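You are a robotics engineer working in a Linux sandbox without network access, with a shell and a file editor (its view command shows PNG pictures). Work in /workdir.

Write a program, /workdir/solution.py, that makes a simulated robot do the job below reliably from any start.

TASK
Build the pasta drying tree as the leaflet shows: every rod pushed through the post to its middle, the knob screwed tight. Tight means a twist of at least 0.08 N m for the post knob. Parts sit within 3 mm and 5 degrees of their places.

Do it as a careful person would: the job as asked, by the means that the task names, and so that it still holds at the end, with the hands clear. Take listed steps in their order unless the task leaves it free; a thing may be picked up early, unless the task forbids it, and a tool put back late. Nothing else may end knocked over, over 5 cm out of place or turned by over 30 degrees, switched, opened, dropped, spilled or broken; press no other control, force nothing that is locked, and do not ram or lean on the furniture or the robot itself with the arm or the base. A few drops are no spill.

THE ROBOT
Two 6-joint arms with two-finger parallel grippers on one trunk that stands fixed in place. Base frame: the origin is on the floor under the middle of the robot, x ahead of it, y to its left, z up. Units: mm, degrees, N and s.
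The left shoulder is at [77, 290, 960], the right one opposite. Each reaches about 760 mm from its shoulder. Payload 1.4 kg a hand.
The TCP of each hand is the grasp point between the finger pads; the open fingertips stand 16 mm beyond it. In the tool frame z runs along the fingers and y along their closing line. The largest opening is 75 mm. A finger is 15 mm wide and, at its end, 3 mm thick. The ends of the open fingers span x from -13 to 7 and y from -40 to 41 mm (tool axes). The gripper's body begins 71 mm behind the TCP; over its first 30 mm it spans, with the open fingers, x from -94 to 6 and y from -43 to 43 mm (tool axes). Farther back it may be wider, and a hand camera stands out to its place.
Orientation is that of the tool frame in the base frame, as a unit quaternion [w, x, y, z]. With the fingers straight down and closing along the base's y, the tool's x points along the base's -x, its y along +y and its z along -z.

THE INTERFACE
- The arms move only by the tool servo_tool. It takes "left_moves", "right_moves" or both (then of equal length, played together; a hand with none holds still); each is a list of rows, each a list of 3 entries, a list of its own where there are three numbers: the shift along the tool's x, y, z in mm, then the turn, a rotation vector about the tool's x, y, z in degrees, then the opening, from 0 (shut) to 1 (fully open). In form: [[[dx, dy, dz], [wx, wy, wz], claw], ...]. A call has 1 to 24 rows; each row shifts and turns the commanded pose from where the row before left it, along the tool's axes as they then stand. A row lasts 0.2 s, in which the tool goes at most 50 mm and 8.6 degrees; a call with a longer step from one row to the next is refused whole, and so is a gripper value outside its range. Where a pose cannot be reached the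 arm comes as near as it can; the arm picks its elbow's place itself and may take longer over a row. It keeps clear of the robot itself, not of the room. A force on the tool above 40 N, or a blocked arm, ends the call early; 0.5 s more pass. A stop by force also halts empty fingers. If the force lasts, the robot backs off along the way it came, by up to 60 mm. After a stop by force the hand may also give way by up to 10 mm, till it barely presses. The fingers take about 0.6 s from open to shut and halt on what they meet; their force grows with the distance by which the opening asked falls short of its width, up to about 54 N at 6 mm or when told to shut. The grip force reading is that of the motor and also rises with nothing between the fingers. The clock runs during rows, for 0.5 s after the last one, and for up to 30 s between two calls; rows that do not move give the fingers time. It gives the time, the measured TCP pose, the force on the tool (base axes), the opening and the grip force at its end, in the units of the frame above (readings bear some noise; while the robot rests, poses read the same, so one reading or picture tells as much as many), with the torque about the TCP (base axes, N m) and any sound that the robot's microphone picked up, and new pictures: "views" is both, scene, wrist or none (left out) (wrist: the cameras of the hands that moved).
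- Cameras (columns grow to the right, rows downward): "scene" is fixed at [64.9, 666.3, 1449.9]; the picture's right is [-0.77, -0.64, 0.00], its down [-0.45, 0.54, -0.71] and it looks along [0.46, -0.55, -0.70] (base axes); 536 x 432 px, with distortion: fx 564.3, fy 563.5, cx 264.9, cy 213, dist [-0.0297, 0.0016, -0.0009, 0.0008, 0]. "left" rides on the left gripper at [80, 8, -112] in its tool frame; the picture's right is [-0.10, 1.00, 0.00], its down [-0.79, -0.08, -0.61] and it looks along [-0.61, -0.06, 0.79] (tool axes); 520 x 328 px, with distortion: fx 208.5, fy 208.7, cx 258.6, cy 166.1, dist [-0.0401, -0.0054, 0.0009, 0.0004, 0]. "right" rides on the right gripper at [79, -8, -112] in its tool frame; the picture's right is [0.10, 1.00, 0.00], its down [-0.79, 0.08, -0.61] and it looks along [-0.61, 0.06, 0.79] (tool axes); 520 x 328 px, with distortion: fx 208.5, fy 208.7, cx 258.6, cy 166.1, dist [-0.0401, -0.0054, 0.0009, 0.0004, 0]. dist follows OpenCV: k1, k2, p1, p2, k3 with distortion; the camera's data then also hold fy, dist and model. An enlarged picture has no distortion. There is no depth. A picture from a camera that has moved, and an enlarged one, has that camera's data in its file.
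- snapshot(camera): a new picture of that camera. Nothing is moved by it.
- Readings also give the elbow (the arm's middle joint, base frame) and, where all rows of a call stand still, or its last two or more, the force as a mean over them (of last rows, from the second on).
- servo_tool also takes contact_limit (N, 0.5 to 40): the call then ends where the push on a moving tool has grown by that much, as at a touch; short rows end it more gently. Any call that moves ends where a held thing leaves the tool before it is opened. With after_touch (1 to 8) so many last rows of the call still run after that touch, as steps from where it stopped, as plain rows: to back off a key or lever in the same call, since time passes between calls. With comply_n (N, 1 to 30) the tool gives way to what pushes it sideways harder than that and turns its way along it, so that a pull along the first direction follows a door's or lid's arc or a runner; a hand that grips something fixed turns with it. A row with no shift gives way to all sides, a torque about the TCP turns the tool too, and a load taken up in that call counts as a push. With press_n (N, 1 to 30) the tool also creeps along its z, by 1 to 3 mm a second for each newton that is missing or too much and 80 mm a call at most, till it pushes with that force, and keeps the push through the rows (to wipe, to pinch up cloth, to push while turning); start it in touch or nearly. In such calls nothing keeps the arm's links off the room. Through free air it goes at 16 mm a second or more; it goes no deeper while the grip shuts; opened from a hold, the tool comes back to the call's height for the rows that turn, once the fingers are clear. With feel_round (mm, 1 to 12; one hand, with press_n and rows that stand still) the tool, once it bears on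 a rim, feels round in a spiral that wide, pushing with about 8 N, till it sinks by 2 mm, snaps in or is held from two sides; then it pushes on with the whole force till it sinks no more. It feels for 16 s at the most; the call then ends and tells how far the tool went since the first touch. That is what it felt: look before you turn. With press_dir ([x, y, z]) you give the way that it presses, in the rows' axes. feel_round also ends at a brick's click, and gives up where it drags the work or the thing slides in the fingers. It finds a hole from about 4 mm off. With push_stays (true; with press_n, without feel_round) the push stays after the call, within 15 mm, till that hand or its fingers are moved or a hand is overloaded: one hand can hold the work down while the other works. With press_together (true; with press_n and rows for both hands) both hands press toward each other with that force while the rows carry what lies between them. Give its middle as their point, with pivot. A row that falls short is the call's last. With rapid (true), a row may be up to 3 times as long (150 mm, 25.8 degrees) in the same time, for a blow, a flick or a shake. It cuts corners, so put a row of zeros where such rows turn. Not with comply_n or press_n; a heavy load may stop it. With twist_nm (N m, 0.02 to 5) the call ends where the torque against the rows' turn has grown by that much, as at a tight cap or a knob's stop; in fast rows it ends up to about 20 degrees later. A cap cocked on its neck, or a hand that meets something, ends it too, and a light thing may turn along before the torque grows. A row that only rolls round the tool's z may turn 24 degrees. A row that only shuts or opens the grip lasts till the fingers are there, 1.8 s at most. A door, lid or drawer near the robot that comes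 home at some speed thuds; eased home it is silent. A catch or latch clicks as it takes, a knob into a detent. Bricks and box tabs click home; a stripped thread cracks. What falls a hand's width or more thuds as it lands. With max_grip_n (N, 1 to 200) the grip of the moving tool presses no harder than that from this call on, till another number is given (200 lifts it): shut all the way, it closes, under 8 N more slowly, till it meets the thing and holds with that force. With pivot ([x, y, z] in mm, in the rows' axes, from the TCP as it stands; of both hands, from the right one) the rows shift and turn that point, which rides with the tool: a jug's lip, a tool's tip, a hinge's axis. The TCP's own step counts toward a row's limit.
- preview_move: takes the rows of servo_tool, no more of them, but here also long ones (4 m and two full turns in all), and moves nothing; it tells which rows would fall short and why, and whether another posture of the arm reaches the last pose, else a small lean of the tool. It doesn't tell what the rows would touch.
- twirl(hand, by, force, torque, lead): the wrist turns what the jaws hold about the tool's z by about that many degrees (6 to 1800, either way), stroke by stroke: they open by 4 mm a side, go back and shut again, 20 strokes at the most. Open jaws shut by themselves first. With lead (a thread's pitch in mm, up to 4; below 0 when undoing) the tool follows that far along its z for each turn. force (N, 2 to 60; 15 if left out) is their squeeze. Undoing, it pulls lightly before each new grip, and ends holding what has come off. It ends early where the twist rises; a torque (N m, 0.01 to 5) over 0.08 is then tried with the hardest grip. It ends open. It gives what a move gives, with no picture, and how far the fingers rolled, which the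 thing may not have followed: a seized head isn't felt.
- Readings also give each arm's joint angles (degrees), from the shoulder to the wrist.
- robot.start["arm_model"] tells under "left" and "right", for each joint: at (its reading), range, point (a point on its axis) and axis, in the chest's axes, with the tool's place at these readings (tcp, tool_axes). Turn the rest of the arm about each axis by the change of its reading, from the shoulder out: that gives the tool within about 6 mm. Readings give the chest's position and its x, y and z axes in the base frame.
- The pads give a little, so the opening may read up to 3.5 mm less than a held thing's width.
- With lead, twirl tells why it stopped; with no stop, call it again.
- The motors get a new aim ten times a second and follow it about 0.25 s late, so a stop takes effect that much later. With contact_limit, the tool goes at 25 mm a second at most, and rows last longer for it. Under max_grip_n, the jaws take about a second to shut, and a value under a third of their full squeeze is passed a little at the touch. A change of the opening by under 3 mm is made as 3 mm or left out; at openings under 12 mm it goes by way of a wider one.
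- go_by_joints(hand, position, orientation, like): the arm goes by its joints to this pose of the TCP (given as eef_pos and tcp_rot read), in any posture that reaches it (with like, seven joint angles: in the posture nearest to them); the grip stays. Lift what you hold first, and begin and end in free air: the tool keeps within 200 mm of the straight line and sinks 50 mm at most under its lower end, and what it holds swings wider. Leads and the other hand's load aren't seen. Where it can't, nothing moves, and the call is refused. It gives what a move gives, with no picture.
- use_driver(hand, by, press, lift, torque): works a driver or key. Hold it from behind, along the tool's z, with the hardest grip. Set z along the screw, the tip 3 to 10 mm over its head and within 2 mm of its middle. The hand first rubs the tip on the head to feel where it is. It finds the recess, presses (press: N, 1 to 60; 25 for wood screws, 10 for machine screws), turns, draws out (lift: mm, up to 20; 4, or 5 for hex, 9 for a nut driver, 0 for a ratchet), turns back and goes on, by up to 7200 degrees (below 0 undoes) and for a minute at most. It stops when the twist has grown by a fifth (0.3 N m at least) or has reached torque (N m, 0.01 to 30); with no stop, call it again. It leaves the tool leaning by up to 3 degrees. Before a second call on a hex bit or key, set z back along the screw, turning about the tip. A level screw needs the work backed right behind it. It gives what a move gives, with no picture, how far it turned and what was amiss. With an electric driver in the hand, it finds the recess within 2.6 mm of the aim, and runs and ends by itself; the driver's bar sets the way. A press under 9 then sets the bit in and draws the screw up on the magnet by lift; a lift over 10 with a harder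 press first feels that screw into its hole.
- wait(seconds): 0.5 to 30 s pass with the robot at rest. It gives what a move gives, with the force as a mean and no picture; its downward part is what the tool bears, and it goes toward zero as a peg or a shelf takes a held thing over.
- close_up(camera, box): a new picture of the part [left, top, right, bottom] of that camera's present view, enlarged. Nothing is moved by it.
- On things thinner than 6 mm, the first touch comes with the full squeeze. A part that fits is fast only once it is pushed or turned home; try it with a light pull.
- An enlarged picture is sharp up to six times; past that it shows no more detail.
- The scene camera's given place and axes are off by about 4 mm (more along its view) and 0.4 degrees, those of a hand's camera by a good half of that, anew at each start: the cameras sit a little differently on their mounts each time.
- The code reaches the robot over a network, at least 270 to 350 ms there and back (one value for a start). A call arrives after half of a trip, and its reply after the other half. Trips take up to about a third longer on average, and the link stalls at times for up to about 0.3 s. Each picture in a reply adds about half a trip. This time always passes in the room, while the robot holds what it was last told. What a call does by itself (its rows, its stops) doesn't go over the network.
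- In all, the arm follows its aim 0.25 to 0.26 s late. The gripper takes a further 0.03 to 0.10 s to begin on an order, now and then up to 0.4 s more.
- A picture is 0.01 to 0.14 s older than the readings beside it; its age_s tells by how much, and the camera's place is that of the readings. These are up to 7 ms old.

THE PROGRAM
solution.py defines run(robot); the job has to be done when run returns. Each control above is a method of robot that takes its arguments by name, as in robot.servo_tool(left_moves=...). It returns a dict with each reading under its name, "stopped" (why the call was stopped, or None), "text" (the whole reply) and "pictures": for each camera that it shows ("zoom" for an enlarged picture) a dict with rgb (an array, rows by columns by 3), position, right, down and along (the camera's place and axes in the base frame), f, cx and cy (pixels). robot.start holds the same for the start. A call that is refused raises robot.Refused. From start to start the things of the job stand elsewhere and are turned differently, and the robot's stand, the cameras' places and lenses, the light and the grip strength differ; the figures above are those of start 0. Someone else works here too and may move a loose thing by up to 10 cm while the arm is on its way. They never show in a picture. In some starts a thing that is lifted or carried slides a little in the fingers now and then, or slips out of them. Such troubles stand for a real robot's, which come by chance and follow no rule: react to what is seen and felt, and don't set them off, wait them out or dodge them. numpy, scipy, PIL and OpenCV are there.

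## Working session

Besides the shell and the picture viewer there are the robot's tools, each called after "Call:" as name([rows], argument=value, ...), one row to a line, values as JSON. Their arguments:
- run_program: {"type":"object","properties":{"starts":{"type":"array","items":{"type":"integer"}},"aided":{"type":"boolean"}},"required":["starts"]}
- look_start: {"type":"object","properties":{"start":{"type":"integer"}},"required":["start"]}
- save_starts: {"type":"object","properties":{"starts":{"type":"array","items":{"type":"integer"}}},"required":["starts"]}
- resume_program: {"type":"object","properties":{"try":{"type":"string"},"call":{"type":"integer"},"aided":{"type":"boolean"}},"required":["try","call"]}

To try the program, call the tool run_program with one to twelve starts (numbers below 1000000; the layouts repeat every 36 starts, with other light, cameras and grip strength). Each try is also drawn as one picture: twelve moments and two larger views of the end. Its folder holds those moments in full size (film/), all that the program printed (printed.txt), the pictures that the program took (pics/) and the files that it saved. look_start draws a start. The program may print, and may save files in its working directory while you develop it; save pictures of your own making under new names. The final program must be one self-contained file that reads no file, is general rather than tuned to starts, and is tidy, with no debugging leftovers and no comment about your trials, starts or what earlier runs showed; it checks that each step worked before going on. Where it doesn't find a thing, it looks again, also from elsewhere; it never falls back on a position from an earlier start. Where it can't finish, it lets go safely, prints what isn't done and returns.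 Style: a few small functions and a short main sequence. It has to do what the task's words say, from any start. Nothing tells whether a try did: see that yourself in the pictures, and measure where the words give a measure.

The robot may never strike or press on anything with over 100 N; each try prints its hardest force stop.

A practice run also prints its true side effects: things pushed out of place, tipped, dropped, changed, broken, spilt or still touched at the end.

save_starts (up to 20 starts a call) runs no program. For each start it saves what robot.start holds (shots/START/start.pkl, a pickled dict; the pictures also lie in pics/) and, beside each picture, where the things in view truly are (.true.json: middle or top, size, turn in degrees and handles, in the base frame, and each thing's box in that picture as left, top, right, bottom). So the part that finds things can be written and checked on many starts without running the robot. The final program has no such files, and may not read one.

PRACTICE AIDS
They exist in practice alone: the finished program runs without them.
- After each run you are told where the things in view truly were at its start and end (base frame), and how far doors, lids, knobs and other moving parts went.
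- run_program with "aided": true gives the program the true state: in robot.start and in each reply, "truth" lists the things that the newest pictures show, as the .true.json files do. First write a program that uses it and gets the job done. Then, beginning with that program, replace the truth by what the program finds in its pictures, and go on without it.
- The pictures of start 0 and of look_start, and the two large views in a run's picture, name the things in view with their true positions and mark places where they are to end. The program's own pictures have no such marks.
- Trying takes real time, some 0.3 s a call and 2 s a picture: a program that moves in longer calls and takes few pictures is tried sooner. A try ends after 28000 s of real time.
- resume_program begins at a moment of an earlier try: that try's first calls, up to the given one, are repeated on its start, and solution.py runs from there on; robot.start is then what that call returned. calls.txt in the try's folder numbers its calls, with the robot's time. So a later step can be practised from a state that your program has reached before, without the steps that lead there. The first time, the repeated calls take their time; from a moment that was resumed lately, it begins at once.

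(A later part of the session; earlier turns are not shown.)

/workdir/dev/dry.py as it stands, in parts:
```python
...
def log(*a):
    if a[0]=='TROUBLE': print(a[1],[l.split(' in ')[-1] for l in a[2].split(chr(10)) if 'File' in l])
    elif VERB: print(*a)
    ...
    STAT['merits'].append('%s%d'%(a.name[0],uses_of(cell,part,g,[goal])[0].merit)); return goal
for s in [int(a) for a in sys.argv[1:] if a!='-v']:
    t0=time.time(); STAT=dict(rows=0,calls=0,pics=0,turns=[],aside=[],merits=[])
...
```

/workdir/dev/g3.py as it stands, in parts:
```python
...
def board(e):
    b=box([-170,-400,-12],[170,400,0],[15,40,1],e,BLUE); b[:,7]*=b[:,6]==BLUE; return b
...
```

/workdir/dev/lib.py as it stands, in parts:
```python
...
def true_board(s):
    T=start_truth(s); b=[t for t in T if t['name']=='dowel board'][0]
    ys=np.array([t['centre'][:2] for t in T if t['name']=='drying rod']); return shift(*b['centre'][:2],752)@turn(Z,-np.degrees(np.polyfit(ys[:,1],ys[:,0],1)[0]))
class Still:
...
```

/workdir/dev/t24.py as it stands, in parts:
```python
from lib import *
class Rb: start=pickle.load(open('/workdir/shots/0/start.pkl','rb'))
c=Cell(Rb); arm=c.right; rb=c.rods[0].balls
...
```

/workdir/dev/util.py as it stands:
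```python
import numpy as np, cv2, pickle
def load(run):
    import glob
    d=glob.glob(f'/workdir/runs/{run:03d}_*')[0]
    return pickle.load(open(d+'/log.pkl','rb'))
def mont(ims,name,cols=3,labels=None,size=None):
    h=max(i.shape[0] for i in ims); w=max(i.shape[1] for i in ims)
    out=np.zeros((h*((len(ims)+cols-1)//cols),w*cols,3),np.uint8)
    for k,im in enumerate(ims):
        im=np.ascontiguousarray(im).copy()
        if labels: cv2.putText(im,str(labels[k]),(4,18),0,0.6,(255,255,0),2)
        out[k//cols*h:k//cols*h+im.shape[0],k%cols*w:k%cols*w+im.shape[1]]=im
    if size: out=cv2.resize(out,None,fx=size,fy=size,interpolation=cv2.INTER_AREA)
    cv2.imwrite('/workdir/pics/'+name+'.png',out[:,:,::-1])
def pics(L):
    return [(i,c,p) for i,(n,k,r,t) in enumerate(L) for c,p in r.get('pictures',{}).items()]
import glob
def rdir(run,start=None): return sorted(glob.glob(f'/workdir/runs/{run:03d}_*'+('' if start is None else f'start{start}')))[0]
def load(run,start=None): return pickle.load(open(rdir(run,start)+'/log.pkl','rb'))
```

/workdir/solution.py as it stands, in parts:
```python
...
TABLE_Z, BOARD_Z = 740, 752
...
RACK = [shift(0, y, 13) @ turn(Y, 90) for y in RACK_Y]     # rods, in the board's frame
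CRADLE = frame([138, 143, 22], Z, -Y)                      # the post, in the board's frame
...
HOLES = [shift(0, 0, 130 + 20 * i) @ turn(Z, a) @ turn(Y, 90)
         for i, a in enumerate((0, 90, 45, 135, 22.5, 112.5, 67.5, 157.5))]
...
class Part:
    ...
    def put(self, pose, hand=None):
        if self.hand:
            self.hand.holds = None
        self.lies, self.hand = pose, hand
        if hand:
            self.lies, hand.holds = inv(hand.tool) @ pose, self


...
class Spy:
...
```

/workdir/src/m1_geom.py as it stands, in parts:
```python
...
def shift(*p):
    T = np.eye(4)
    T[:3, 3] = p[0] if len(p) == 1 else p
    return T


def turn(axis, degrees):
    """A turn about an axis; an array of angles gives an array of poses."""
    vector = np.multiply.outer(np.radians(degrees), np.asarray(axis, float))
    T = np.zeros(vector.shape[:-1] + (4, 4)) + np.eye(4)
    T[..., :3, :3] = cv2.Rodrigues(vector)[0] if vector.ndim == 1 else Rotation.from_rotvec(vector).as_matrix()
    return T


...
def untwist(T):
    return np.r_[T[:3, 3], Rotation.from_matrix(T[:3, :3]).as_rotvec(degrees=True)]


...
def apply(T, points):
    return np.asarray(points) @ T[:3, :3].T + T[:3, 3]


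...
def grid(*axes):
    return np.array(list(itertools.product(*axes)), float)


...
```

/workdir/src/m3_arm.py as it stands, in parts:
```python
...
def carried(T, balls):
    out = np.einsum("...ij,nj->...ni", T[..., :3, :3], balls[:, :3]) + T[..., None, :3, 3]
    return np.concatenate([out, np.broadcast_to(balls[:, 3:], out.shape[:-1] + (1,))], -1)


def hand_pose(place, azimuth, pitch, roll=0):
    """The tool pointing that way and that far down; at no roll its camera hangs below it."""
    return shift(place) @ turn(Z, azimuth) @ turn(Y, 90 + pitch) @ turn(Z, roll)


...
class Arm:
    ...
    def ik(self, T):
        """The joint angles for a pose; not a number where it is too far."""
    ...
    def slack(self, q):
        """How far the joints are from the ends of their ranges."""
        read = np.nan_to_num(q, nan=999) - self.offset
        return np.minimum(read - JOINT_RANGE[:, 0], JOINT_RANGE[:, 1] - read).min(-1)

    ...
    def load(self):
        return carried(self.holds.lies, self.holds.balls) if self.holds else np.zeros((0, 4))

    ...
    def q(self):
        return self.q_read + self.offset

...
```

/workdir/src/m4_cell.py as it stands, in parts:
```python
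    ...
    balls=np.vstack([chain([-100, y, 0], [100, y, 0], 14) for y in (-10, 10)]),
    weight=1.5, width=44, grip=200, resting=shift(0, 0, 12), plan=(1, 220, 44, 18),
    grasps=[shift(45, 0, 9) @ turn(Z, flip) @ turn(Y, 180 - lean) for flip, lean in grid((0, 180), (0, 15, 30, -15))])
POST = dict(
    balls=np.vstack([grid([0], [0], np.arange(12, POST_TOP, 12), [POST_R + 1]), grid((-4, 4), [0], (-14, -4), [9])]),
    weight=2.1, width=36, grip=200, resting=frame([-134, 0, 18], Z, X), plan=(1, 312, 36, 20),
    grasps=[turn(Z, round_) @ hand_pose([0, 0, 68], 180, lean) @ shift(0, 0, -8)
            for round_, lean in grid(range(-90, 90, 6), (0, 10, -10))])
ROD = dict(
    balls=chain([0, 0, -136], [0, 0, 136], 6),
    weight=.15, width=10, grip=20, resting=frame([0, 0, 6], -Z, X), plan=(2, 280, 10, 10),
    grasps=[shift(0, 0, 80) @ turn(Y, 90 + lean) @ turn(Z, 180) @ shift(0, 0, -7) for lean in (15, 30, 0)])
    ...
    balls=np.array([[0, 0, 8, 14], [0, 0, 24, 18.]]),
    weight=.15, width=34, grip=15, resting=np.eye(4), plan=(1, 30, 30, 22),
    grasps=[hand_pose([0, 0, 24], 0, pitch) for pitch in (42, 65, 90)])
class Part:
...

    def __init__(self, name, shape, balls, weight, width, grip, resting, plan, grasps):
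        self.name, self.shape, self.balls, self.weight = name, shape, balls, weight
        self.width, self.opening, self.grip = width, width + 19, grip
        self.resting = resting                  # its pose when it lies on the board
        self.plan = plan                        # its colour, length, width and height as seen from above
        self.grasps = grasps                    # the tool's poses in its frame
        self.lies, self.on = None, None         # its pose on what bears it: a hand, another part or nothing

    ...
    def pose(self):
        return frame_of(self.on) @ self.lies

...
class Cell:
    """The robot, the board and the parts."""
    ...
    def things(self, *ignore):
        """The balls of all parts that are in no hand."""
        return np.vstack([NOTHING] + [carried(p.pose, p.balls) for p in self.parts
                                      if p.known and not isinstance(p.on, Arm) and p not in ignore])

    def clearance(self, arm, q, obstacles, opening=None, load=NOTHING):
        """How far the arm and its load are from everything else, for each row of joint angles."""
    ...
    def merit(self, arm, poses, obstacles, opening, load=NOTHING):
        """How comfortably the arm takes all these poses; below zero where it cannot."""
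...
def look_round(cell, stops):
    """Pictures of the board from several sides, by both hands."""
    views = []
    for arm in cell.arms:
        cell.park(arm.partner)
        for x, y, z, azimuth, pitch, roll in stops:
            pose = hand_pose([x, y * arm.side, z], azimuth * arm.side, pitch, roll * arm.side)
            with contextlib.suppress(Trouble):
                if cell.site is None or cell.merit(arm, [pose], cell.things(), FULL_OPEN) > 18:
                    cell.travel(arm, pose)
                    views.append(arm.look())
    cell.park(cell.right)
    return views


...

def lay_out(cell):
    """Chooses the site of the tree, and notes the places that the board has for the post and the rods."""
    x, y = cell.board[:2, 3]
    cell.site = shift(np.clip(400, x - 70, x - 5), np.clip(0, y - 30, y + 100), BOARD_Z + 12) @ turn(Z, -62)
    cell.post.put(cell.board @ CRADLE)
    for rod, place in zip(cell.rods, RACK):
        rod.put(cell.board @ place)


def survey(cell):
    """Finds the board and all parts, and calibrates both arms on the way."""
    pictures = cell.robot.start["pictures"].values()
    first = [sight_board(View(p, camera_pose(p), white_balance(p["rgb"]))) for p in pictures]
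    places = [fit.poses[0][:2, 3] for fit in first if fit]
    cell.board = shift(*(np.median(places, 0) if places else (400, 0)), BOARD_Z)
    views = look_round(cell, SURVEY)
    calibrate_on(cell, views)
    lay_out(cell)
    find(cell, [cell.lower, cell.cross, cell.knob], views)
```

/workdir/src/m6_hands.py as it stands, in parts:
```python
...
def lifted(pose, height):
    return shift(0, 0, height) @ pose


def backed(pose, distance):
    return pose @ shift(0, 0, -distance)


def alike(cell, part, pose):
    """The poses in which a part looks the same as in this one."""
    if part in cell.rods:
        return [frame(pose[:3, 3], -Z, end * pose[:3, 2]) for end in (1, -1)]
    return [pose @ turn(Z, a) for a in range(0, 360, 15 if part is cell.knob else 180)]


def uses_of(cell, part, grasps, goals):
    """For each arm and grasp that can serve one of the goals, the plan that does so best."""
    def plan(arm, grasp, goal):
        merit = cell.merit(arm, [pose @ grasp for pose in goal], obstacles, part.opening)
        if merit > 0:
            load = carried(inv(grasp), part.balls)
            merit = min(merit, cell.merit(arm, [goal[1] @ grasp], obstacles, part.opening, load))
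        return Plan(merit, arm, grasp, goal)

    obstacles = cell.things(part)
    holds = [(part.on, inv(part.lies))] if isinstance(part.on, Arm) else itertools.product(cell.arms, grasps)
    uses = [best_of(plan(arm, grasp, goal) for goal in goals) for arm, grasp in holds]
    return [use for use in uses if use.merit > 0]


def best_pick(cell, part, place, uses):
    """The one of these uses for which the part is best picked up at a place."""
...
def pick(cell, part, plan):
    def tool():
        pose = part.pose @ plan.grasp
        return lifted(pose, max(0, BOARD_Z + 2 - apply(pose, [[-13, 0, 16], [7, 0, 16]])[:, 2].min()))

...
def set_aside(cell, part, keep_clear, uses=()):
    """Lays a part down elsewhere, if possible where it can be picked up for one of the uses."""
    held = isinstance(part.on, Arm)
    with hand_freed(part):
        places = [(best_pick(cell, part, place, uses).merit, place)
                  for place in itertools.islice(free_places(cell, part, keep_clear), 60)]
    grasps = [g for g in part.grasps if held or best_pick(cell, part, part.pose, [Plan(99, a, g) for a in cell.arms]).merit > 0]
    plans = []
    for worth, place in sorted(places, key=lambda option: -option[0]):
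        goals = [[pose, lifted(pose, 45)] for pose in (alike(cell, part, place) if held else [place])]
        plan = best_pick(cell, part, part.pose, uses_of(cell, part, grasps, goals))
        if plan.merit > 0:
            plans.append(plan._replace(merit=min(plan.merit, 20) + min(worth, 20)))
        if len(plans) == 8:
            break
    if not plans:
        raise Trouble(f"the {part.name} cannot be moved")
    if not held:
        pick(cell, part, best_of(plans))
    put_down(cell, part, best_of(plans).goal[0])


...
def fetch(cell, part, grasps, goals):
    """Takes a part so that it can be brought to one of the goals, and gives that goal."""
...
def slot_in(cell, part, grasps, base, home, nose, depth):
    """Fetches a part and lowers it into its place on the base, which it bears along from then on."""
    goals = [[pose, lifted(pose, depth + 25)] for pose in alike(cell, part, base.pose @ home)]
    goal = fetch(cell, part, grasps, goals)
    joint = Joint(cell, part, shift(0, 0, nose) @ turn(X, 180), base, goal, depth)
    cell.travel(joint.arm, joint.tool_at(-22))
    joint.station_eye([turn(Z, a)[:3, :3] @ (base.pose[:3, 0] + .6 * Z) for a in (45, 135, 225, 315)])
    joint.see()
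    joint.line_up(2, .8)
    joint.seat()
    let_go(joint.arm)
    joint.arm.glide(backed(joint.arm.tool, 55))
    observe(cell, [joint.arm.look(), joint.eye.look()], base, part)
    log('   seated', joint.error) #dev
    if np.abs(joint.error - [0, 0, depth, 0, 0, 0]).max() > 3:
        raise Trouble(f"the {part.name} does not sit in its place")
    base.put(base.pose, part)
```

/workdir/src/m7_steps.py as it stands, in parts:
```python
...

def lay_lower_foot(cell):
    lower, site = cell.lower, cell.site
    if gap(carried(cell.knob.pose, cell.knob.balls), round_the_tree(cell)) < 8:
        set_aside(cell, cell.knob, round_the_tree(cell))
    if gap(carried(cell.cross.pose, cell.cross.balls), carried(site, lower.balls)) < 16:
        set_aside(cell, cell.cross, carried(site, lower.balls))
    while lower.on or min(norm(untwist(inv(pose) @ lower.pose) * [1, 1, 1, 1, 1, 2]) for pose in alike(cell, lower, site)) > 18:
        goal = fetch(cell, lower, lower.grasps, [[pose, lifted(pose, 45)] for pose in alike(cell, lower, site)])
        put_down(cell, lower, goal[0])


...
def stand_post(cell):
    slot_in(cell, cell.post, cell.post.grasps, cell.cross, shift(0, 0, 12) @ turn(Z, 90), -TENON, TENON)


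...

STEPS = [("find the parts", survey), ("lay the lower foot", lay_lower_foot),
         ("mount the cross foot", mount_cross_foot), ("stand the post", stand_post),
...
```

```bash
cat > /tmp/t.py <<'E'
src=open('/workdir/dev/dry.py').read()
exec(src[:src.index('for s in [int')])
cell=Cell(Spy(Still(pickle.load(open(f'/workdir/shots/0/start.pkl','rb')))))
post=cell.post
G={(h,a,l):turn(Z,a)@hand_pose([0,0,h],180,l)@shift(0,0,-8) for h in (68,) for a in range(6,43,4) for l in (0,10,18)}
for s in (16,1,7,17,2,0,3,15):
    cell.board=true_board(s); lay_out(cell)
    print(s,cell.board[:2,3].round(),cell.site[:2,3].round())
    site=cell.site
    for dy in (0,25,50):
      row=[]
      for yaw in range(-55,-5,8):
        cell.lower.put(shift(site[:3,3]+[0,dy,0])@turn(Z,yaw)); cell.cross.put(cell.lower.pose@turn(Z,90))
        goals=[[pose,lifted(pose,47)] for pose in alike(cell,post,cell.lower.pose@shift(0,0,12))]
        U=uses_of(cell,post,G.values(),goals)
        p=best_pick(cell,post,post.pose,U); k=[k for k,g in G.items() if g is p.grasp]; row.append('%4d:%3d %-9s'%(yaw,p.merit,k[0][1:] if k else ''))
      print('  dy%3d'%dy,*row); cell.lower.put(None); cell.cross.put(None)
    a=cell.left
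    for k in ((68,26,10),(68,34,10),(68,42,10)):
        t=post.pose@G[k]; q=np.array([a.ik(T) for T in (t,backed(t,60),lifted(t,50))]); print('   pick',k,a.slack(q),cell.clearance(a,q,NOTHING,55),q[0])
E
python3 /tmp/t.py
```

```text
16 [326. -81.] [321.   0.]
  dy  0  -55: 12 (30, 18)   -47: 12 (30, 18)   -39:  9 (26, 10)   -31:  9 (18, 10)   -23:  4 (14, 10)   -15: -4 (14, 10)    -7: -8 (14, 10) 
  dy 25  -55: 11 (30, 18)   -47: 11 (30, 18)   -39:  7 (26, 18)   -31:  4 (18, 10)   -23: -3 (14, 10)   -15:  0 (14, 10)    -7:  0 (26, 18) 
  dy 50  -55:  7 (34, 18)   -47:  9 (30, 18)   -39:  9 (30, 18)   -31: 12 (30, 18)   -23: 11 (22, 10)   -15: 13 (18, 10)    -7: 11 (30, 18) 
   pick (68, 26, 10) [39.3 31.  31.5] [ 5.8 58.9 55.8] [ 48.7  62.7  61.2  46.7 116.2 -40.1]
   pick (68, 34, 10) [50.6 42.4 43. ] [ 2.4 51.4 52.4] [ 50.5  59.4  71.   35.4 122.6 -39.6]
   pick (68, 42, 10) [46.8 45.4 46.8] [-0.6 43.3 49.4] [ 52.2  57.6  78.7  24.4 129.2 -39.9]
1 [334.  14.] [329.   0.]
  dy  0  -55: 13 (14, 18)   -47: 17 (22, 18)   -39: 19 (18, 18)   -31: 22 (18, 18)   -23: 22 (18, 18)   -15: 19 (10, 10)    -7: 15 (14, 18) 
  dy 25  -55:  9 (22, 18)   -47: 13 (26, 18)   -39: 15 (22, 18)   -31: 18 (22, 18)   -23: 22 (18, 18)   -15: 19 (18, 18)    -7: 16 (14, 18) 
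  dy 50  -55:  8 (34, 18)   -47: 10 (30, 18)   -39: 12 (26, 18)   -31: 15 (26, 18)   -23: 17 (18, 18)   -15: 16 (14, 10)    -7: 14 (10, 10) 
   pick (68, 26, 10) [58.4 49.8 50.1] [ 5.8 58.9 55.8] [ 40.   48.4  89.6  27.6 114.  -51.7]
   pick (68, 34, 10) [56.6 55.2 56.6] [ 2.4 51.4 52.4] [ 41.7  46.3  97.8  15.5 119.4 -51.6]
   pick (68, 42, 10) [51.1 49.  51.1] [-0.6 43.3 49.4] [ 43.3  45.6 104.7   2.9 124.9 -52.4]
7 [ 373. -114.] [368. -14.]
  dy  0  -55:  5 (38, 10)   -47:  9 (34, 10)   -39:  3 (30, 18)   -31:  2 (18, 18)   -23:  1 (6, 18)    -15:  3 (14, 18)    -7:  0 (10, 18) 
  dy 25  -55:  4 (38, 18)   -47:  6 (34, 10)   -39:  5 (34, 10)   -31:  6 (38, 18)   -23:  5 (38, 18)   -15:  5 (38, 18)    -7:  5 (38, 18) 
  dy 50  -55:  4 (38, 18)   -47:  5 (38, 10)   -39:  8 (34, 10)   -31:  9 (34, 10)   -23:  9 (34, 10)   -15:  5 (38, 18)    -7:  5 (38, 18) 
   pick (68, 26, 10) [-913. -913. -913.] [nan nan nan] [nan nan nan nan nan nan]
   pick (68, 34, 10) [19.  25.1 12.6] [ 2.4 51.4 52.4] [ 49.   77.2  35.   51.9 121.9 -42.7]
   pick (68, 42, 10) [35.6 41.7 33.4] [-0.6 43.3 49.4] [ 50.4  71.   51.6  36.  128.1 -43.4]
17 [437. -53.] [400.   0.]
  dy  0  -55:  5 (38, 10)   -47:  8 (34, 10)   -39:  9 (34, 10)   -31: 10 (34, 10)   -23:  9 (34, 10)   -15:  6 (34, 10)    -7:  3 (34, 10) 
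  dy 25  -55:  4 (42, 18)   -47:  6 (34, 10)   -39:  9 (34, 10)   -31: 10 (34, 10)   -23:  9 (34, 10)   -15:  7 (34, 10)    -7:  3 (34, 10) 
  dy 50  -55:  4 (42, 18)   -47:  4 (42, 18)   -39:  7 (34, 10)   -31:  9 (34, 10)   -23:  9 (34, 10)   -15:  8 (34, 10)    -7:  4 (34, 10) 
   pick (68, 26, 10) [-913. -913. -913.] [nan nan nan] [nan nan nan nan nan nan]
   pick (68, 34, 10) [22.6 32.7 17.6] [ 2.4 51.4 52.4] [ 39.7  75.7  38.6  44.6 118.9 -53. ]
   pick (68, 42, 10) [39.7 49.3 38. ] [-0.6 43.3 49.4] [ 41.   69.4  55.7  27.  124.1 -54.2]
2 [434.  11.] [400.   0.]
  dy  0  -55: 12 (30, 18)   -47: 13 (30, 18)   -39: 13 (30, 18)   -31: 15 (26, 10)   -23: 19 (22, 10)   -15: 17 (22, 10)    -7: 11 (30, 18) 
  dy 25  -55: 12 (30, 18)   -47: 12 (30, 18)   -39: 13 (30, 18)   -31: 13 (30, 18)   -23: 16 (22, 10)   -15: 18 (22, 10)    -7: 11 (30, 18) 
  dy 50  -55: 12 (30, 18)   -47: 12 (30, 18)   -39: 12 (30, 18)   -31: 13 (30, 18)   -23: 15 (26, 10)   -15: 19 (22, 10)    -7: 13 (22, 10) 
   pick (68, 26, 10) [37.6 37.6 33.6] [ 5.8 58.9 55.8] [ 33.1  66.7  53.6  43.1 112.6 -57.3]
   pick (68, 34, 10) [51.7 53.7 49.4] [ 2.4 51.4 52.4] [ 34.3  61.4  67.7  27.5 117.2 -57.7]
   pick (68, 42, 10) [54.1 52.2 54.1] [-0.6 43.3 49.4] [ 35.5  58.7  78.2  12.7 121.9 -58.9]
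0 [484.  43.] [414.  13.]
  dy  0  -55:  9 (34, 18)   -47: 10 (34, 18)   -39: 11 (30, 10)   -31: 12 (30, 10)   -23: 12 (30, 10)   -15: 11 (30, 10)    -7:  8 (34, 18) 
  dy 25  -55:  9 (34, 18)   -47:  9 (34, 18)   -39: 10 (34, 18)   -31: 12 (30, 10)   -23: 13 (30, 10)   -15: 12 (30, 10)    -7:  8 (34, 18) 
  dy 50  -55:  9 (34, 18)   -47:  9 (34, 18)   -39: 10 (34, 18)   -31: 10 (34, 18)   -23: 12 (30, 10)   -15: 12 (30, 10)    -7:  8 (34, 18) 
   pick (68, 26, 10) [15.8 27.3  4.4] [ 5.8 58.9 55.8] [ 27.6  77.7  31.8  51.5 110.5 -64.2]
   pick (68, 34, 10) [39.2 49.3 36.4] [ 2.4 51.4 52.4] [ 28.6  67.9  55.2  30.6 114.3 -64.8]
   pick (68, 42, 10) [50.  53.1 50. ] [-0.6 43.3 49.4] [ 29.5  63.6  68.6  13.8 118.  -66. ]
3 [521.  73.] [451.  43.]
  dy  0  -55:  7 (38, 18)   -47:  7 (34, 10)   -39:  9 (34, 10)   -31:  9 (34, 10)   -23: 10 (34, 10)   -15:  9 (34, 10)    -7:  6 (34, 10) 
  dy 25  -55:  6 (38, 18)   -47:  7 (38, 18)   -39:  8 (34, 10)   -31:  9 (34, 10)   -23: 10 (34, 10)   -15:  9 (34, 10)    -7:  8 (34, 10) 
  dy 50  -55:  6 (38, 18)   -47:  6 (38, 18)   -39:  7 (38, 18)   -31:  9 (34, 10)   -23:  9 (34, 10)   -15:  9 (34, 10)    -7:  9 (34, 10) 
   pick (68, 26, 10) [-913.     1.5 -913. ] [ nan 58.9  nan] [nan nan nan nan nan nan]
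   pick (68, 34, 10) [25.9 40.7 22. ] [ 2.4 51.4 52.4] [ 24.   74.5  41.9  35.7 112.4 -68.7]
   pick (68, 42, 10) [43.6 48.8 42.3] [-0.6 43.3 49.4] [ 24.8  68.1  59.6  16.6 115.6 -69.9]
15 [529.  14.] [459.   0.]
  dy  0  -55:  3 (42, 10)   -47:  4 (42, 10)   -39:  5 (42, 10)   -31:  4 (42, 18)   -23:  4 (42, 18)   -15:  4 (42, 18)    -7:  3 (42, 18) 
  dy 25  -55:  3 (42, 10)   -47:  4 (42, 18)   -39:  4 (42, 10)   -31:  4 (42, 10)   -23:  4 (42, 18)   -15:  4 (42, 18)    -7:  4 (42, 18) 
  dy 50  -55:  3 (42, 18)   -47:  4 (42, 18)   -39:  4 (42, 18)   -31:  4 (42, 10)   -23:  4 (42, 18)   -15:  4 (42, 18)    -7:  4 (42, 18) 
   pick (68, 26, 10) [-913. -913. -913.] [nan nan nan] [nan nan nan nan nan nan]
   pick (68, 34, 10) [-913. -913. -913.] [nan nan nan] [nan nan nan nan nan nan]
   pick (68, 42, 10) [12.1 36.   7.3] [-0.6 43.3 49.4] [ 29.7  83.3  28.1  35.5 119.1 -64.3]
```

```bash
cd /workdir; python3 - <<'E'
p='/workdir/src/m4_cell.py'; s=open(p).read()
s=s.replace("weight=1.5, width=44, grip=200","weight=1.5, width=44, opening=62, grip=200").replace("weight=2.1, width=36, grip=200","weight=2.1, width=36, opening=50, grip=200").replace("weight=.15, width=10, grip=20","weight=.15, width=10, opening=28, grip=20").replace("weight=.15, width=34, grip=15","weight=.15, width=34, opening=54, grip=15")
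s=s.replace("weight, width, grip, resting","weight, width, opening, grip, resting").replace("= width, width + 19, grip","= width, opening, grip")
s=s.replace('''    grasps=[turn(Z, round_) @ hand_pose([0, 0, 68], 180, lean) @ shift(0, 0, -8)
            for round_, lean in grid(range(-90, 90, 6), (0, 10, -10))])''','''    grasps=[turn(Z, round_) @ hand_pose([0, 0, height], 180, lean) @ shift(0, 0, -8)
            for height, lean in ((68, 10), (68, 18), (130, 0), (190, 10)) for round_ in range(-90, 90, 4)])''')
a=s.index('def lay_out(cell)'); b=s.index('def survey(cell)')
s=s[:a]+s[b:]
s=s.replace('''    lay_out(cell)
''','''    cell.post.put(cell.board @ CRADLE)
    for rod, place in zip(cell.rods, RACK):
        rod.put(cell.board @ place)
''')
s=s.replace("if cell.site is None or cell.merit(","if not cell.post.known or cell.merit(")
s=s.replace("if not cell.post.known or cell.merit(","if not cell.rods[0].known or cell.merit(")
open(p,'w').write(s)
p='/workdir/src/m6_hands.py'; s=open(p).read()
s=s.replace('''        return lifted(pose, max(0, BOARD_Z + 2 - apply(pose, [[-13, 0, 16], [7, 0, 16]])[:, 2].min()))''','''        tips = apply(pose, grid((-10, 5), (-part.opening / 2, part.opening / 2), [16]))
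        return lifted(pose, max(0, BOARD_Z + 1.5 - tips[:, 2].min()))''')
s=s.replace('''    goals = [[pose, lifted(pose, depth + 25)] for pose in alike(cell, part, base.pose @ home)]
    goal = fetch(cell, part, grasps, goals)
''','''    goal = fetch(cell, part, grasps, goals_over(cell, part, base.pose @ home))
''')
s=s.replace('''def uses_of(''','''def goals_over(cell, part, place):
    """The goals for a part that is to be lowered onto a place."""
    return [[pose, lifted(pose, 47)] for pose in alike(cell, part, place)]


def uses_of(''')
s=s.replace('''        goals = [[pose, lifted(pose, 45)] for pose in (alike(cell, part, place) if held else [place])]
''','''        goals = goals_over(cell, part, place)[:None if held else 1]
''')
open(p,'w').write(s)
p='/workdir/src/m7_steps.py'; s=open(p).read()
s=s.replace('''def lay_lower_foot(cell):
''','''POST_GRASPS = POST["grasps"][:90]       # those from which the hand's camera sees the tenon


def choose_site(cell):
    """Picks the place for the lower foot at which the post is easiest to stand on the feet."""
    def ease(site):
        feet = np.vstack([carried(site @ turn(Z, a), cell.lower.balls) for a in (0, 90)])
        uses = uses_of(cell, cell.post, POST_GRASPS, goals_over(cell, cell.post, lifted(site, 12)), feet)
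        return best_pick(cell, cell.post, cell.post.pose, uses).merit - abs(site[1, 3]) / 25

    x, y = cell.board[:2, 3]
    cell.site = max((shift(np.clip(400, x - 70, x - 5), np.clip(left, y - 30, y + 140), BOARD_Z + 12) @ turn(Z, yaw)
                     for left, yaw in grid((0, 45), (-24, -32, -40, -48))), key=ease)
    log('site', untwist(cell.site), ease(cell.site)) #dev


def lay_lower_foot(cell):
''')
s=s.replace("[[pose, lifted(pose, 45)] for pose in alike(cell, lower, site)]","goals_over(cell, lower, site)")
s=s.replace("cell.post, cell.post.grasps, cell.cross","cell.post, POST_GRASPS, cell.cross")
s=s.replace('''STEPS = [("find the parts", survey), ("lay''','''STEPS = [("find the parts", survey), ("choose the site", choose_site), ("lay''')
open(p,'w').write(s)
p='/workdir/src/m6_hands.py'; s=open(p).read()
s=s.replace("def uses_of(cell, part, grasps, goals):","def uses_of(cell, part, grasps, goals, obstacles=None):").replace('''    obstacles = cell.things(part)
    holds =''','''    obstacles = cell.things(part) if obstacles is None else obstacles
    holds =''')
open(p,'w').write(s)
p='/workdir/dev/dry.py'; s=open(p).read()
s=s.replace("    lay_out(cell)\n","    cell.post.put(cell.board @ CRADLE)\n    for rod, place in zip(cell.rods, RACK): rod.put(cell.board @ place)\n")
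s=s.replace("print(s,cell.board[:2,3].round(),","print(s,cell.board[:2,3].round(),untwist(cell.site)[[0,1,5]].round(),")
open(p,'w').write(s)
E
cd dev; export OMP_NUM_THREADS=1 OPENBLAS_NUM_THREADS=1; (timeout 570 python3 dry.py 0 1 2 3 4 5 6 7 8 9 > /tmp/d1 2>&1 &  timeout 570 python3 dry.py 15 16 19 17 10 11 12 13 14 18 > /tmp/d2 2>&1; wait); cat /tmp/d1 /tmp/d2 | tr -d "'" | cut -c1-260
```

```text
no free way for the right arm
no free way for the right arm [pick, park, travel, route]
no free way for the right arm
no free way for the right arm [pick, park, travel, route]
0 [484.  43.] [414.  13. -24.] 35 s {rows: 2795, calls: 231, pics: 363, turns: [-48], aside: [knob], merits: [l29, l29, l20, r32, l30, l21, r31, r27, l31, r32, r30, l26]}
   slack left -0.0 travel
out of the right arms reach
out of the right arms reach [attempt, fit_rod, thread_rod, travel]
out of the right arms reach
out of the right arms reach [attempt, fit_rod, thread_rod, travel]
out of the right arms reach
out of the right arms reach [attempt, fit_rod, thread_rod, travel]
out of the right arms reach
out of the right arms reach [attempt, fit_rod, thread_rod, travel]
out of the right arms reach
out of the right arms reach [attempt, fit_rod, thread_rod, travel]
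out of the right arms reach
out of the right arms reach [attempt, fit_rod, thread_rod, travel]
FAILED fit rod 5
1 [334.  14.] [329.   0. -24.] 19 s {rows: 1614, calls: 145, pics: 209, turns: [-24, -42, -12], aside: [knob, rod], merits: [r29, l26, l26, r29, l32, r32, l32, r23, r23, r23, r23, r23, r23]}
2 [434.  11.] [400.   0. -24.] 32 s {rows: 2939, calls: 243, pics: 367, turns: [-12, -42, -12], aside: [knob], merits: [r29, l29, l19, r30, l30, r30, l30, r30, l31, r32, r19, r26]}
out of the right arms reach
out of the right arms reach [fetch, pick, park, travel]
out of the right arms reach
out of the right arms reach [fetch, pick, park, travel]
out of the right arms reach
out of the right arms reach [fetch, pick, park, travel]
out of the right arms reach
out of the right arms reach [fetch, pick, park, travel]
out of the right arms reach
out of the right arms reach [fetch, pick, park, travel]
out of the right arms reach
out of the right arms reach [fetch, pick, park, travel]
FAILED mount the cross foot
3 [521.  73.] [451.  43. -24.] 2 s {rows: 81, calls: 8, pics: 5, turns: [], aside: [], merits: [r28]}
   near partner -9 travel
   near partner -3 thread_rod
   near partner -23 travel
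   near partner -23 thread_rod
   near partner 7 travel
4 [484. -18.] [414.   0. -40.] 26 s {rows: 2689, calls: 226, pics: 361, turns: [], aside: [cross foot], merits: [l29, l23, l19, r30, l26, r22, r31, r27, l31, l21, r32, r29]}
5 [432.  -9.] [400.   0. -24.] 30 s {rows: 2856, calls: 235, pics: 362, turns: [-12, -42, -12], aside: [], merits: [r29, l29, l22, r30, l30, r30, l30, r30, l31, r32, r19, l26]}
   near partner 7 travel
   near partner 5 thread_rod
6 [389.  11.] [384.   0. -32.] 27 s {rows: 3075, calls: 251, pics: 371, turns: [-12, -42, 6, -18, 24], aside: [knob], merits: [r29, l29, l31, r26, l27, r30, l25, r30, l26, r28, r27, r26]}
the cross foot cannot be moved
the cross foot cannot be moved [attempt, lay_lower_foot, set_aside, set_aside]
the cross foot cannot be moved
the cross foot cannot be moved [attempt, lay_lower_foot, set_aside, set_aside]
the cross foot cannot be moved
the cross foot cannot be moved [attempt, lay_lower_foot, set_aside, set_aside]
   near partner -16 travel
   near partner -21 thread_rod
   near partner -19 travel
no free way for the right arm
no free way for the right arm [pick, park, travel, route]
no free way for the right arm
no free way for the right arm [pick, park, travel, route]
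no free way for the left arm
no free way for the left arm [fetch, pick, travel, route]
no free way for the left arm
no free way for the left arm [fetch, pick, travel, route]
no free way for the left arm
no free way for the left arm [fetch, pick, travel, route]
no free way for the left arm
no free way for the left arm [fetch, pick, travel, route]
FAILED screw the knob tight
7 [ 373. -114.] [368.   0. -32.] 42 s {rows: 2909, calls: 240, pics: 359, turns: [-12, -42, 6, -18, 42], aside: [knob, cross foot, cross foot, cross foot, cross foot], merits: [r29, l29, r23, r32, l25, r28, l24, r25, l29, r27, r31]}
8 [486. -23.] [416.   0. -32.] 27 s {rows: 2737, calls: 227, pics: 361, turns: [], aside: [knob], merits: [l29, l28, l19, r31, l30, r20, r31, r27, l31, l24, r31, r26]}
9 [430. -14.] [400.   0. -24.] 27 s {rows: 2904, calls: 246, pics: 369, turns: [-12, -42, -12, 12], aside: [knob], merits: [l29, l29, l22, r30, l30, r30, l30, r30, l31, r32, r26, l26]}
the left hand finds no place to look from
the left hand finds no place to look from [fit_rod, thread_rod, station_eye, watch]
15 [529.  14.] [459.   0. -40.] 28 s {rows: 2853, calls: 234, pics: 363, turns: [-42], aside: [knob], merits: [l29, l16, l24, r31, l28, r20, l31, r27, l31, r32, r19, r19, l24]}
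the left hand finds no place to look from
the left hand finds no place to look from [mount_cross_foot, slot_in, station_eye, watch]
the rod cannot be moved
the rod cannot be moved [fetch, fetch, set_aside, set_aside]
the rod cannot be moved
the rod cannot be moved [fetch, fetch, set_aside, set_aside]
the rod cannot be moved
the rod cannot be moved [fetch, fetch, set_aside, set_aside]
the rod cannot be moved
the rod cannot be moved [fetch, fetch, set_aside, set_aside]
the rod cannot be moved
the rod cannot be moved [fetch, fetch, set_aside, set_aside]
the rod cannot be moved
the rod cannot be moved [fetch, fetch, set_aside, set_aside]
FAILED fit rod 8
16 [326. -81.] [321.   0. -32.] 34 s {rows: 2351, calls: 207, pics: 313, turns: [-12, -42, 18, -30, 36], aside: [rod, rod, rod, rod, rod, rod], merits: [l29, r29, r29, l12, r32, l30, r32, l27, r31, l32, r30]}
out of the right arms reach
out of the right arms reach [attempt, fit_rod, thread_rod, travel]
out of the right arms reach
out of the right arms reach [attempt, fit_rod, thread_rod, travel]
out of the right arms reach
out of the right arms reach [attempt, fit_rod, thread_rod, travel]
out of the right arms reach
out of the right arms reach [attempt, fit_rod, thread_rod, travel]
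out of the right arms reach
out of the right arms reach [attempt, fit_rod, thread_rod, travel]
out of the right arms reach
out of the right arms reach [attempt, fit_rod, thread_rod, travel]
FAILED fit rod 8
19 [328. -30.] [323.   0. -24.] 23 s {rows: 2283, calls: 206, pics: 316, turns: [-18, -42, 6, -24, 36], aside: [rod], merits: [l29, l26, l21, r32, l28, r32, l25, r16, l32, r32, r16, r16, r16, r16, r16, r16]}
   near partner 6 travel
   near partner 7 thread_rod
   near partner -22 travel
   near partner -23 thread_rod
   near partner -18 travel
17 [437. -53.] [400.   0. -32.] 26 s {rows: 2895, calls: 243, pics: 367, turns: [-42, -12, 30], aside: [cross foot], merits: [l29, r29, l22, r26, l30, r32, l30, r28, l30, r32, r30, r26]}
the right hand finds no place to look from
the right hand finds no place to look from [mount_cross_foot, slot_in, station_eye, watch]
no free way for the right arm
no free way for the right arm [fit_rod, thread_rod, travel, route]
no free way for the right arm
no free way for the right arm [fit_rod, thread_rod, travel, route]
no free way for the right arm
no free way for the right arm [fit_rod, thread_rod, travel, route]
no free way for the right arm
no free way for the right arm [fit_rod, thread_rod, travel, route]
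no free way for the right arm
no free way for the right arm [fetch, pick, travel, route]
10 [372.  40.] [367.  10. -24.] 45 s {rows: 3031, calls: 254, pics: 371, turns: [-18, -42, 6, -24, 24], aside: [knob], merits: [r29, l29, l29, l29, r25, l32, r29, l30, r25, r25, r25, r25, r25, l30, r31, r23, r26]}
11 [432. -24.] [400.   0. -32.] 27 s {rows: 2986, calls: 246, pics: 369, turns: [-6, -42, -12, 18], aside: [cross foot], merits: [l29, l29, l19, r30, l29, r30, l30, r30, l31, r32, r28, r26]}
   slack left -0.0 travel
the left hand finds no place to look from
the left hand finds no place to look from [fit_rod, thread_rod, station_eye, watch]
12 [380. -12.] [375.   0. -24.] 27 s {rows: 3027, calls: 254, pics: 371, turns: [-18, -42, 6, -24, 24], aside: [knob], merits: [l29, l29, l20, r25, l25, r30, l24, r32, r32, l30, r31, r24, r26]}
13 [474. -13.] [404.   0. -32.] 28 s {rows: 2726, calls: 227, pics: 361, turns: [], aside: [knob], merits: [l29, l29, l22, r30, l30, r20, r31, r27, l31, l25, r31, r26]}
no free way for the right arm
no free way for the right arm [fit_rod, thread_rod, travel, route]
   near partner -8 travel
   near partner -8 thread_rod
   near partner 1 travel
14 [379.  28.] [374.   0. -32.] 31 s {rows: 2973, calls: 250, pics: 371, turns: [-12, -42, 6, -18, 30], aside: [knob], merits: [l29, l29, l29, r25, l25, r29, l25, r25, r25, l26, r28, r32, l26]}
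18 [478.   6.] [408.   0. -32.] 30 s {rows: 2678, calls: 220, pics: 356, turns: [], aside: [], merits: [r29, l29, l23, r30, l30, r20, r31, r27, l31, l25, r31, r26]}
```

```bash
cat > /tmp/t.py <<'E'
src=open('/workdir/dev/dry.py').read()
exec(src[:src.index('for s in [int')])
cell=Cell(Spy(Still(pickle.load(open(f'/workdir/shots/0/start.pkl','rb')))))
post=cell.post; arm=cell.right
AZ=(0,90,45,135,22.5,112.5,67.5,157.5)
for tx,bx in ((315,320),(345,350),(470,540)):
  cell.board=shift(bx,0,752); print('tree',tx)
  for k in (0,4,7):
    for lean in (-15,0,15,30):
      g=shift(0,0,80)@turn(Y,90+lean)@turn(Z,180)@shift(0,0,-7); row=[]
      for az in range(80,200,10):
        post.put(shift(tx,0,776)@turn(Z,az-AZ[k]))
        for j,r in enumerate(cell.rods): r.put(post.pose@HOLES[j],post) if j<k else r.put(None)
        b=post.pose@HOLES[k]; ob=cell.things(); load=carried(inv(g),cell.rods[0].balls); best=(-99,0)
        for roll in range(-90,-19,10):
            P=[b@shift(0,0,z)@turn(Z,roll)@g for z in (-122,-187,-252)]
            m=cell.merit(arm,P+[backed(P[0],45),backed(P[1],45)],ob,28)
            if m>0: m=min(m,cell.merit(arm,P[1:2],ob,28,load))
            best=max(best,(m,roll))
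        row.append('%3d/%2d'%(best[0],-best[1]) if best[0]>0 else '   .  ')
      print('  hole',k,'lean%4d'%lean,*row)
print(' '*17,*['%6d'%a for a in range(80,200,10)])
E
python3 /tmp/t.py; cd /workdir; python3 - <<'E'
import sys; sys.path.insert(0,'dev')
from util import *
mont([cv2.imread(f'shots/{s}/pics/000_{c}.png')[:,:,::-1] for s in (3,16) for c in ('scene','right')],'a',2,None,1.2)
E
```

```text
tree 315
  hole 0 lean -15    .      .     0/50  12/50  22/40  32/30  19/20    .      .      .      .      .  
  hole 0 lean   0    .      .      .     3/60  14/50  26/30  19/30    .      .      .      .      .  
  hole 0 lean  15    .      .      .      .     3/60  16/50  19/50    .      .      .      .      .  
  hole 0 lean  30    .      .      .      .      .     3/60  11/60    .      .      .      .      .  
  hole 4 lean -15    .      .      .    12/50  22/50  32/40  32/40   2/30    .      .      .      .  
  hole 4 lean   0    .      .      .     2/20  14/50  26/30  32/40   2/40    .      .      .      .  
  hole 4 lean  15    .      .      .      .     2/30  16/50  25/50   2/60    .      .      .      .  
  hole 4 lean  30    .      .      .      .      .     3/60   5/50   2/60    .      .      .      .  
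  hole 7 lean -15    .      .      .    12/50  22/60  32/50  32/50  27/60    .      .      .      .  
  hole 7 lean   0    .      .      .     2/20  14/50  26/40  32/50  32/50    .      .      .      .  
  hole 7 lean  15    .      .      .      .     2/30  16/50  28/40  32/60    .      .      .      .  
  hole 7 lean  30    .      .      .      .      .     2/30  16/50  16/50    .      .      .      .  
tree 345
  hole 0 lean -15    .      .     3/50  15/50  24/20  32/30  19/40    .      .      .      .      .  
  hole 0 lean   0    .      .      .     6/60  17/50  29/20  19/20    .      .      .      .      .  
  hole 0 lean  15    .      .      .      .     8/60  20/50  19/50    .      .      .      .      .  
  hole 0 lean  30    .      .      .      .      .    10/60  13/60    .      .      .      .      .  
  hole 4 lean -15    .      .     3/50  16/60  24/30  32/40  32/50   2/40    .      .      .      .  
  hole 4 lean   0    .      .      .     5/50  18/60  28/30  32/40   2/70    .      .      .      .  
  hole 4 lean  15    .      .      .      .     8/60  20/60  27/60   2/30    .      .      .      .  
  hole 4 lean  30    .      .      .      .      .    10/60  13/60   2/50    .      .      .      .  
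  hole 7 lean -15    .      .     3/50  16/60  24/40  32/50  32/50  27/60    .      .      .      .  
  hole 7 lean   0    .      .      .     5/50  18/60  28/40  32/50  32/50    .      .      .      .  
  hole 7 lean  15    .      .      .      .     8/60  20/50  30/50  32/60    .      .      .      .  
  hole 7 lean  30    .      .      .      .      .    10/60  19/60  19/60    .      .      .      .  
tree 470
  hole 0 lean -15   3/70  10/70  17/70  22/70  32/30  32/40  31/60  19/70   2/90    .      .      .  
  hole 0 lean   0   0/80   3/70  12/70  19/70  26/30  32/30  32/40  32/50  25/70   8/90    .      .  
  hole 0 lean  15    .     0/80   5/80  13/70  21/70  28/60  30/70  32/70  32/70   8/80    .      .  
  hole 0 lean  30    .      .      .    10/80  15/70  19/70  19/70  19/70  19/70   8/60    .     8/60
  hole 4 lean -15   9/80  11/80  17/80  22/80  31/40  32/50  31/60  13/80    .      .      .      .  
  hole 4 lean   0    .     3/70  11/70  17/60  26/30  32/40  32/50  32/60  11/70    .      .      .  
  hole 4 lean  15    .      .     3/70  10/60  20/60  27/60  27/60  27/60  27/60   5/60    .      .  
  hole 4 lean  30    .      .      .     2/70  13/60  13/60  13/60  13/60  13/60  13/60  13/60   2/70
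  hole 7 lean -15   8/80  10/70  17/70  22/70  30/50  32/60  25/70   8/80    .      .      .      .  
  hole 7 lean   0   3/80  10/80  12/70  19/70  26/40  32/50  32/60  32/70  10/80    .      .      .  
  hole 7 lean  15    .     0/80   3/70  13/70  21/70  30/40  32/60  32/60  31/70  14/70    .      .  
  hole 7 lean  30    .      .      .     2/70  13/60  19/60  19/60  19/60  19/60  19/60   2/70    .  
                      80     90    100    110    120    130    140    150    160    170    180    190
```

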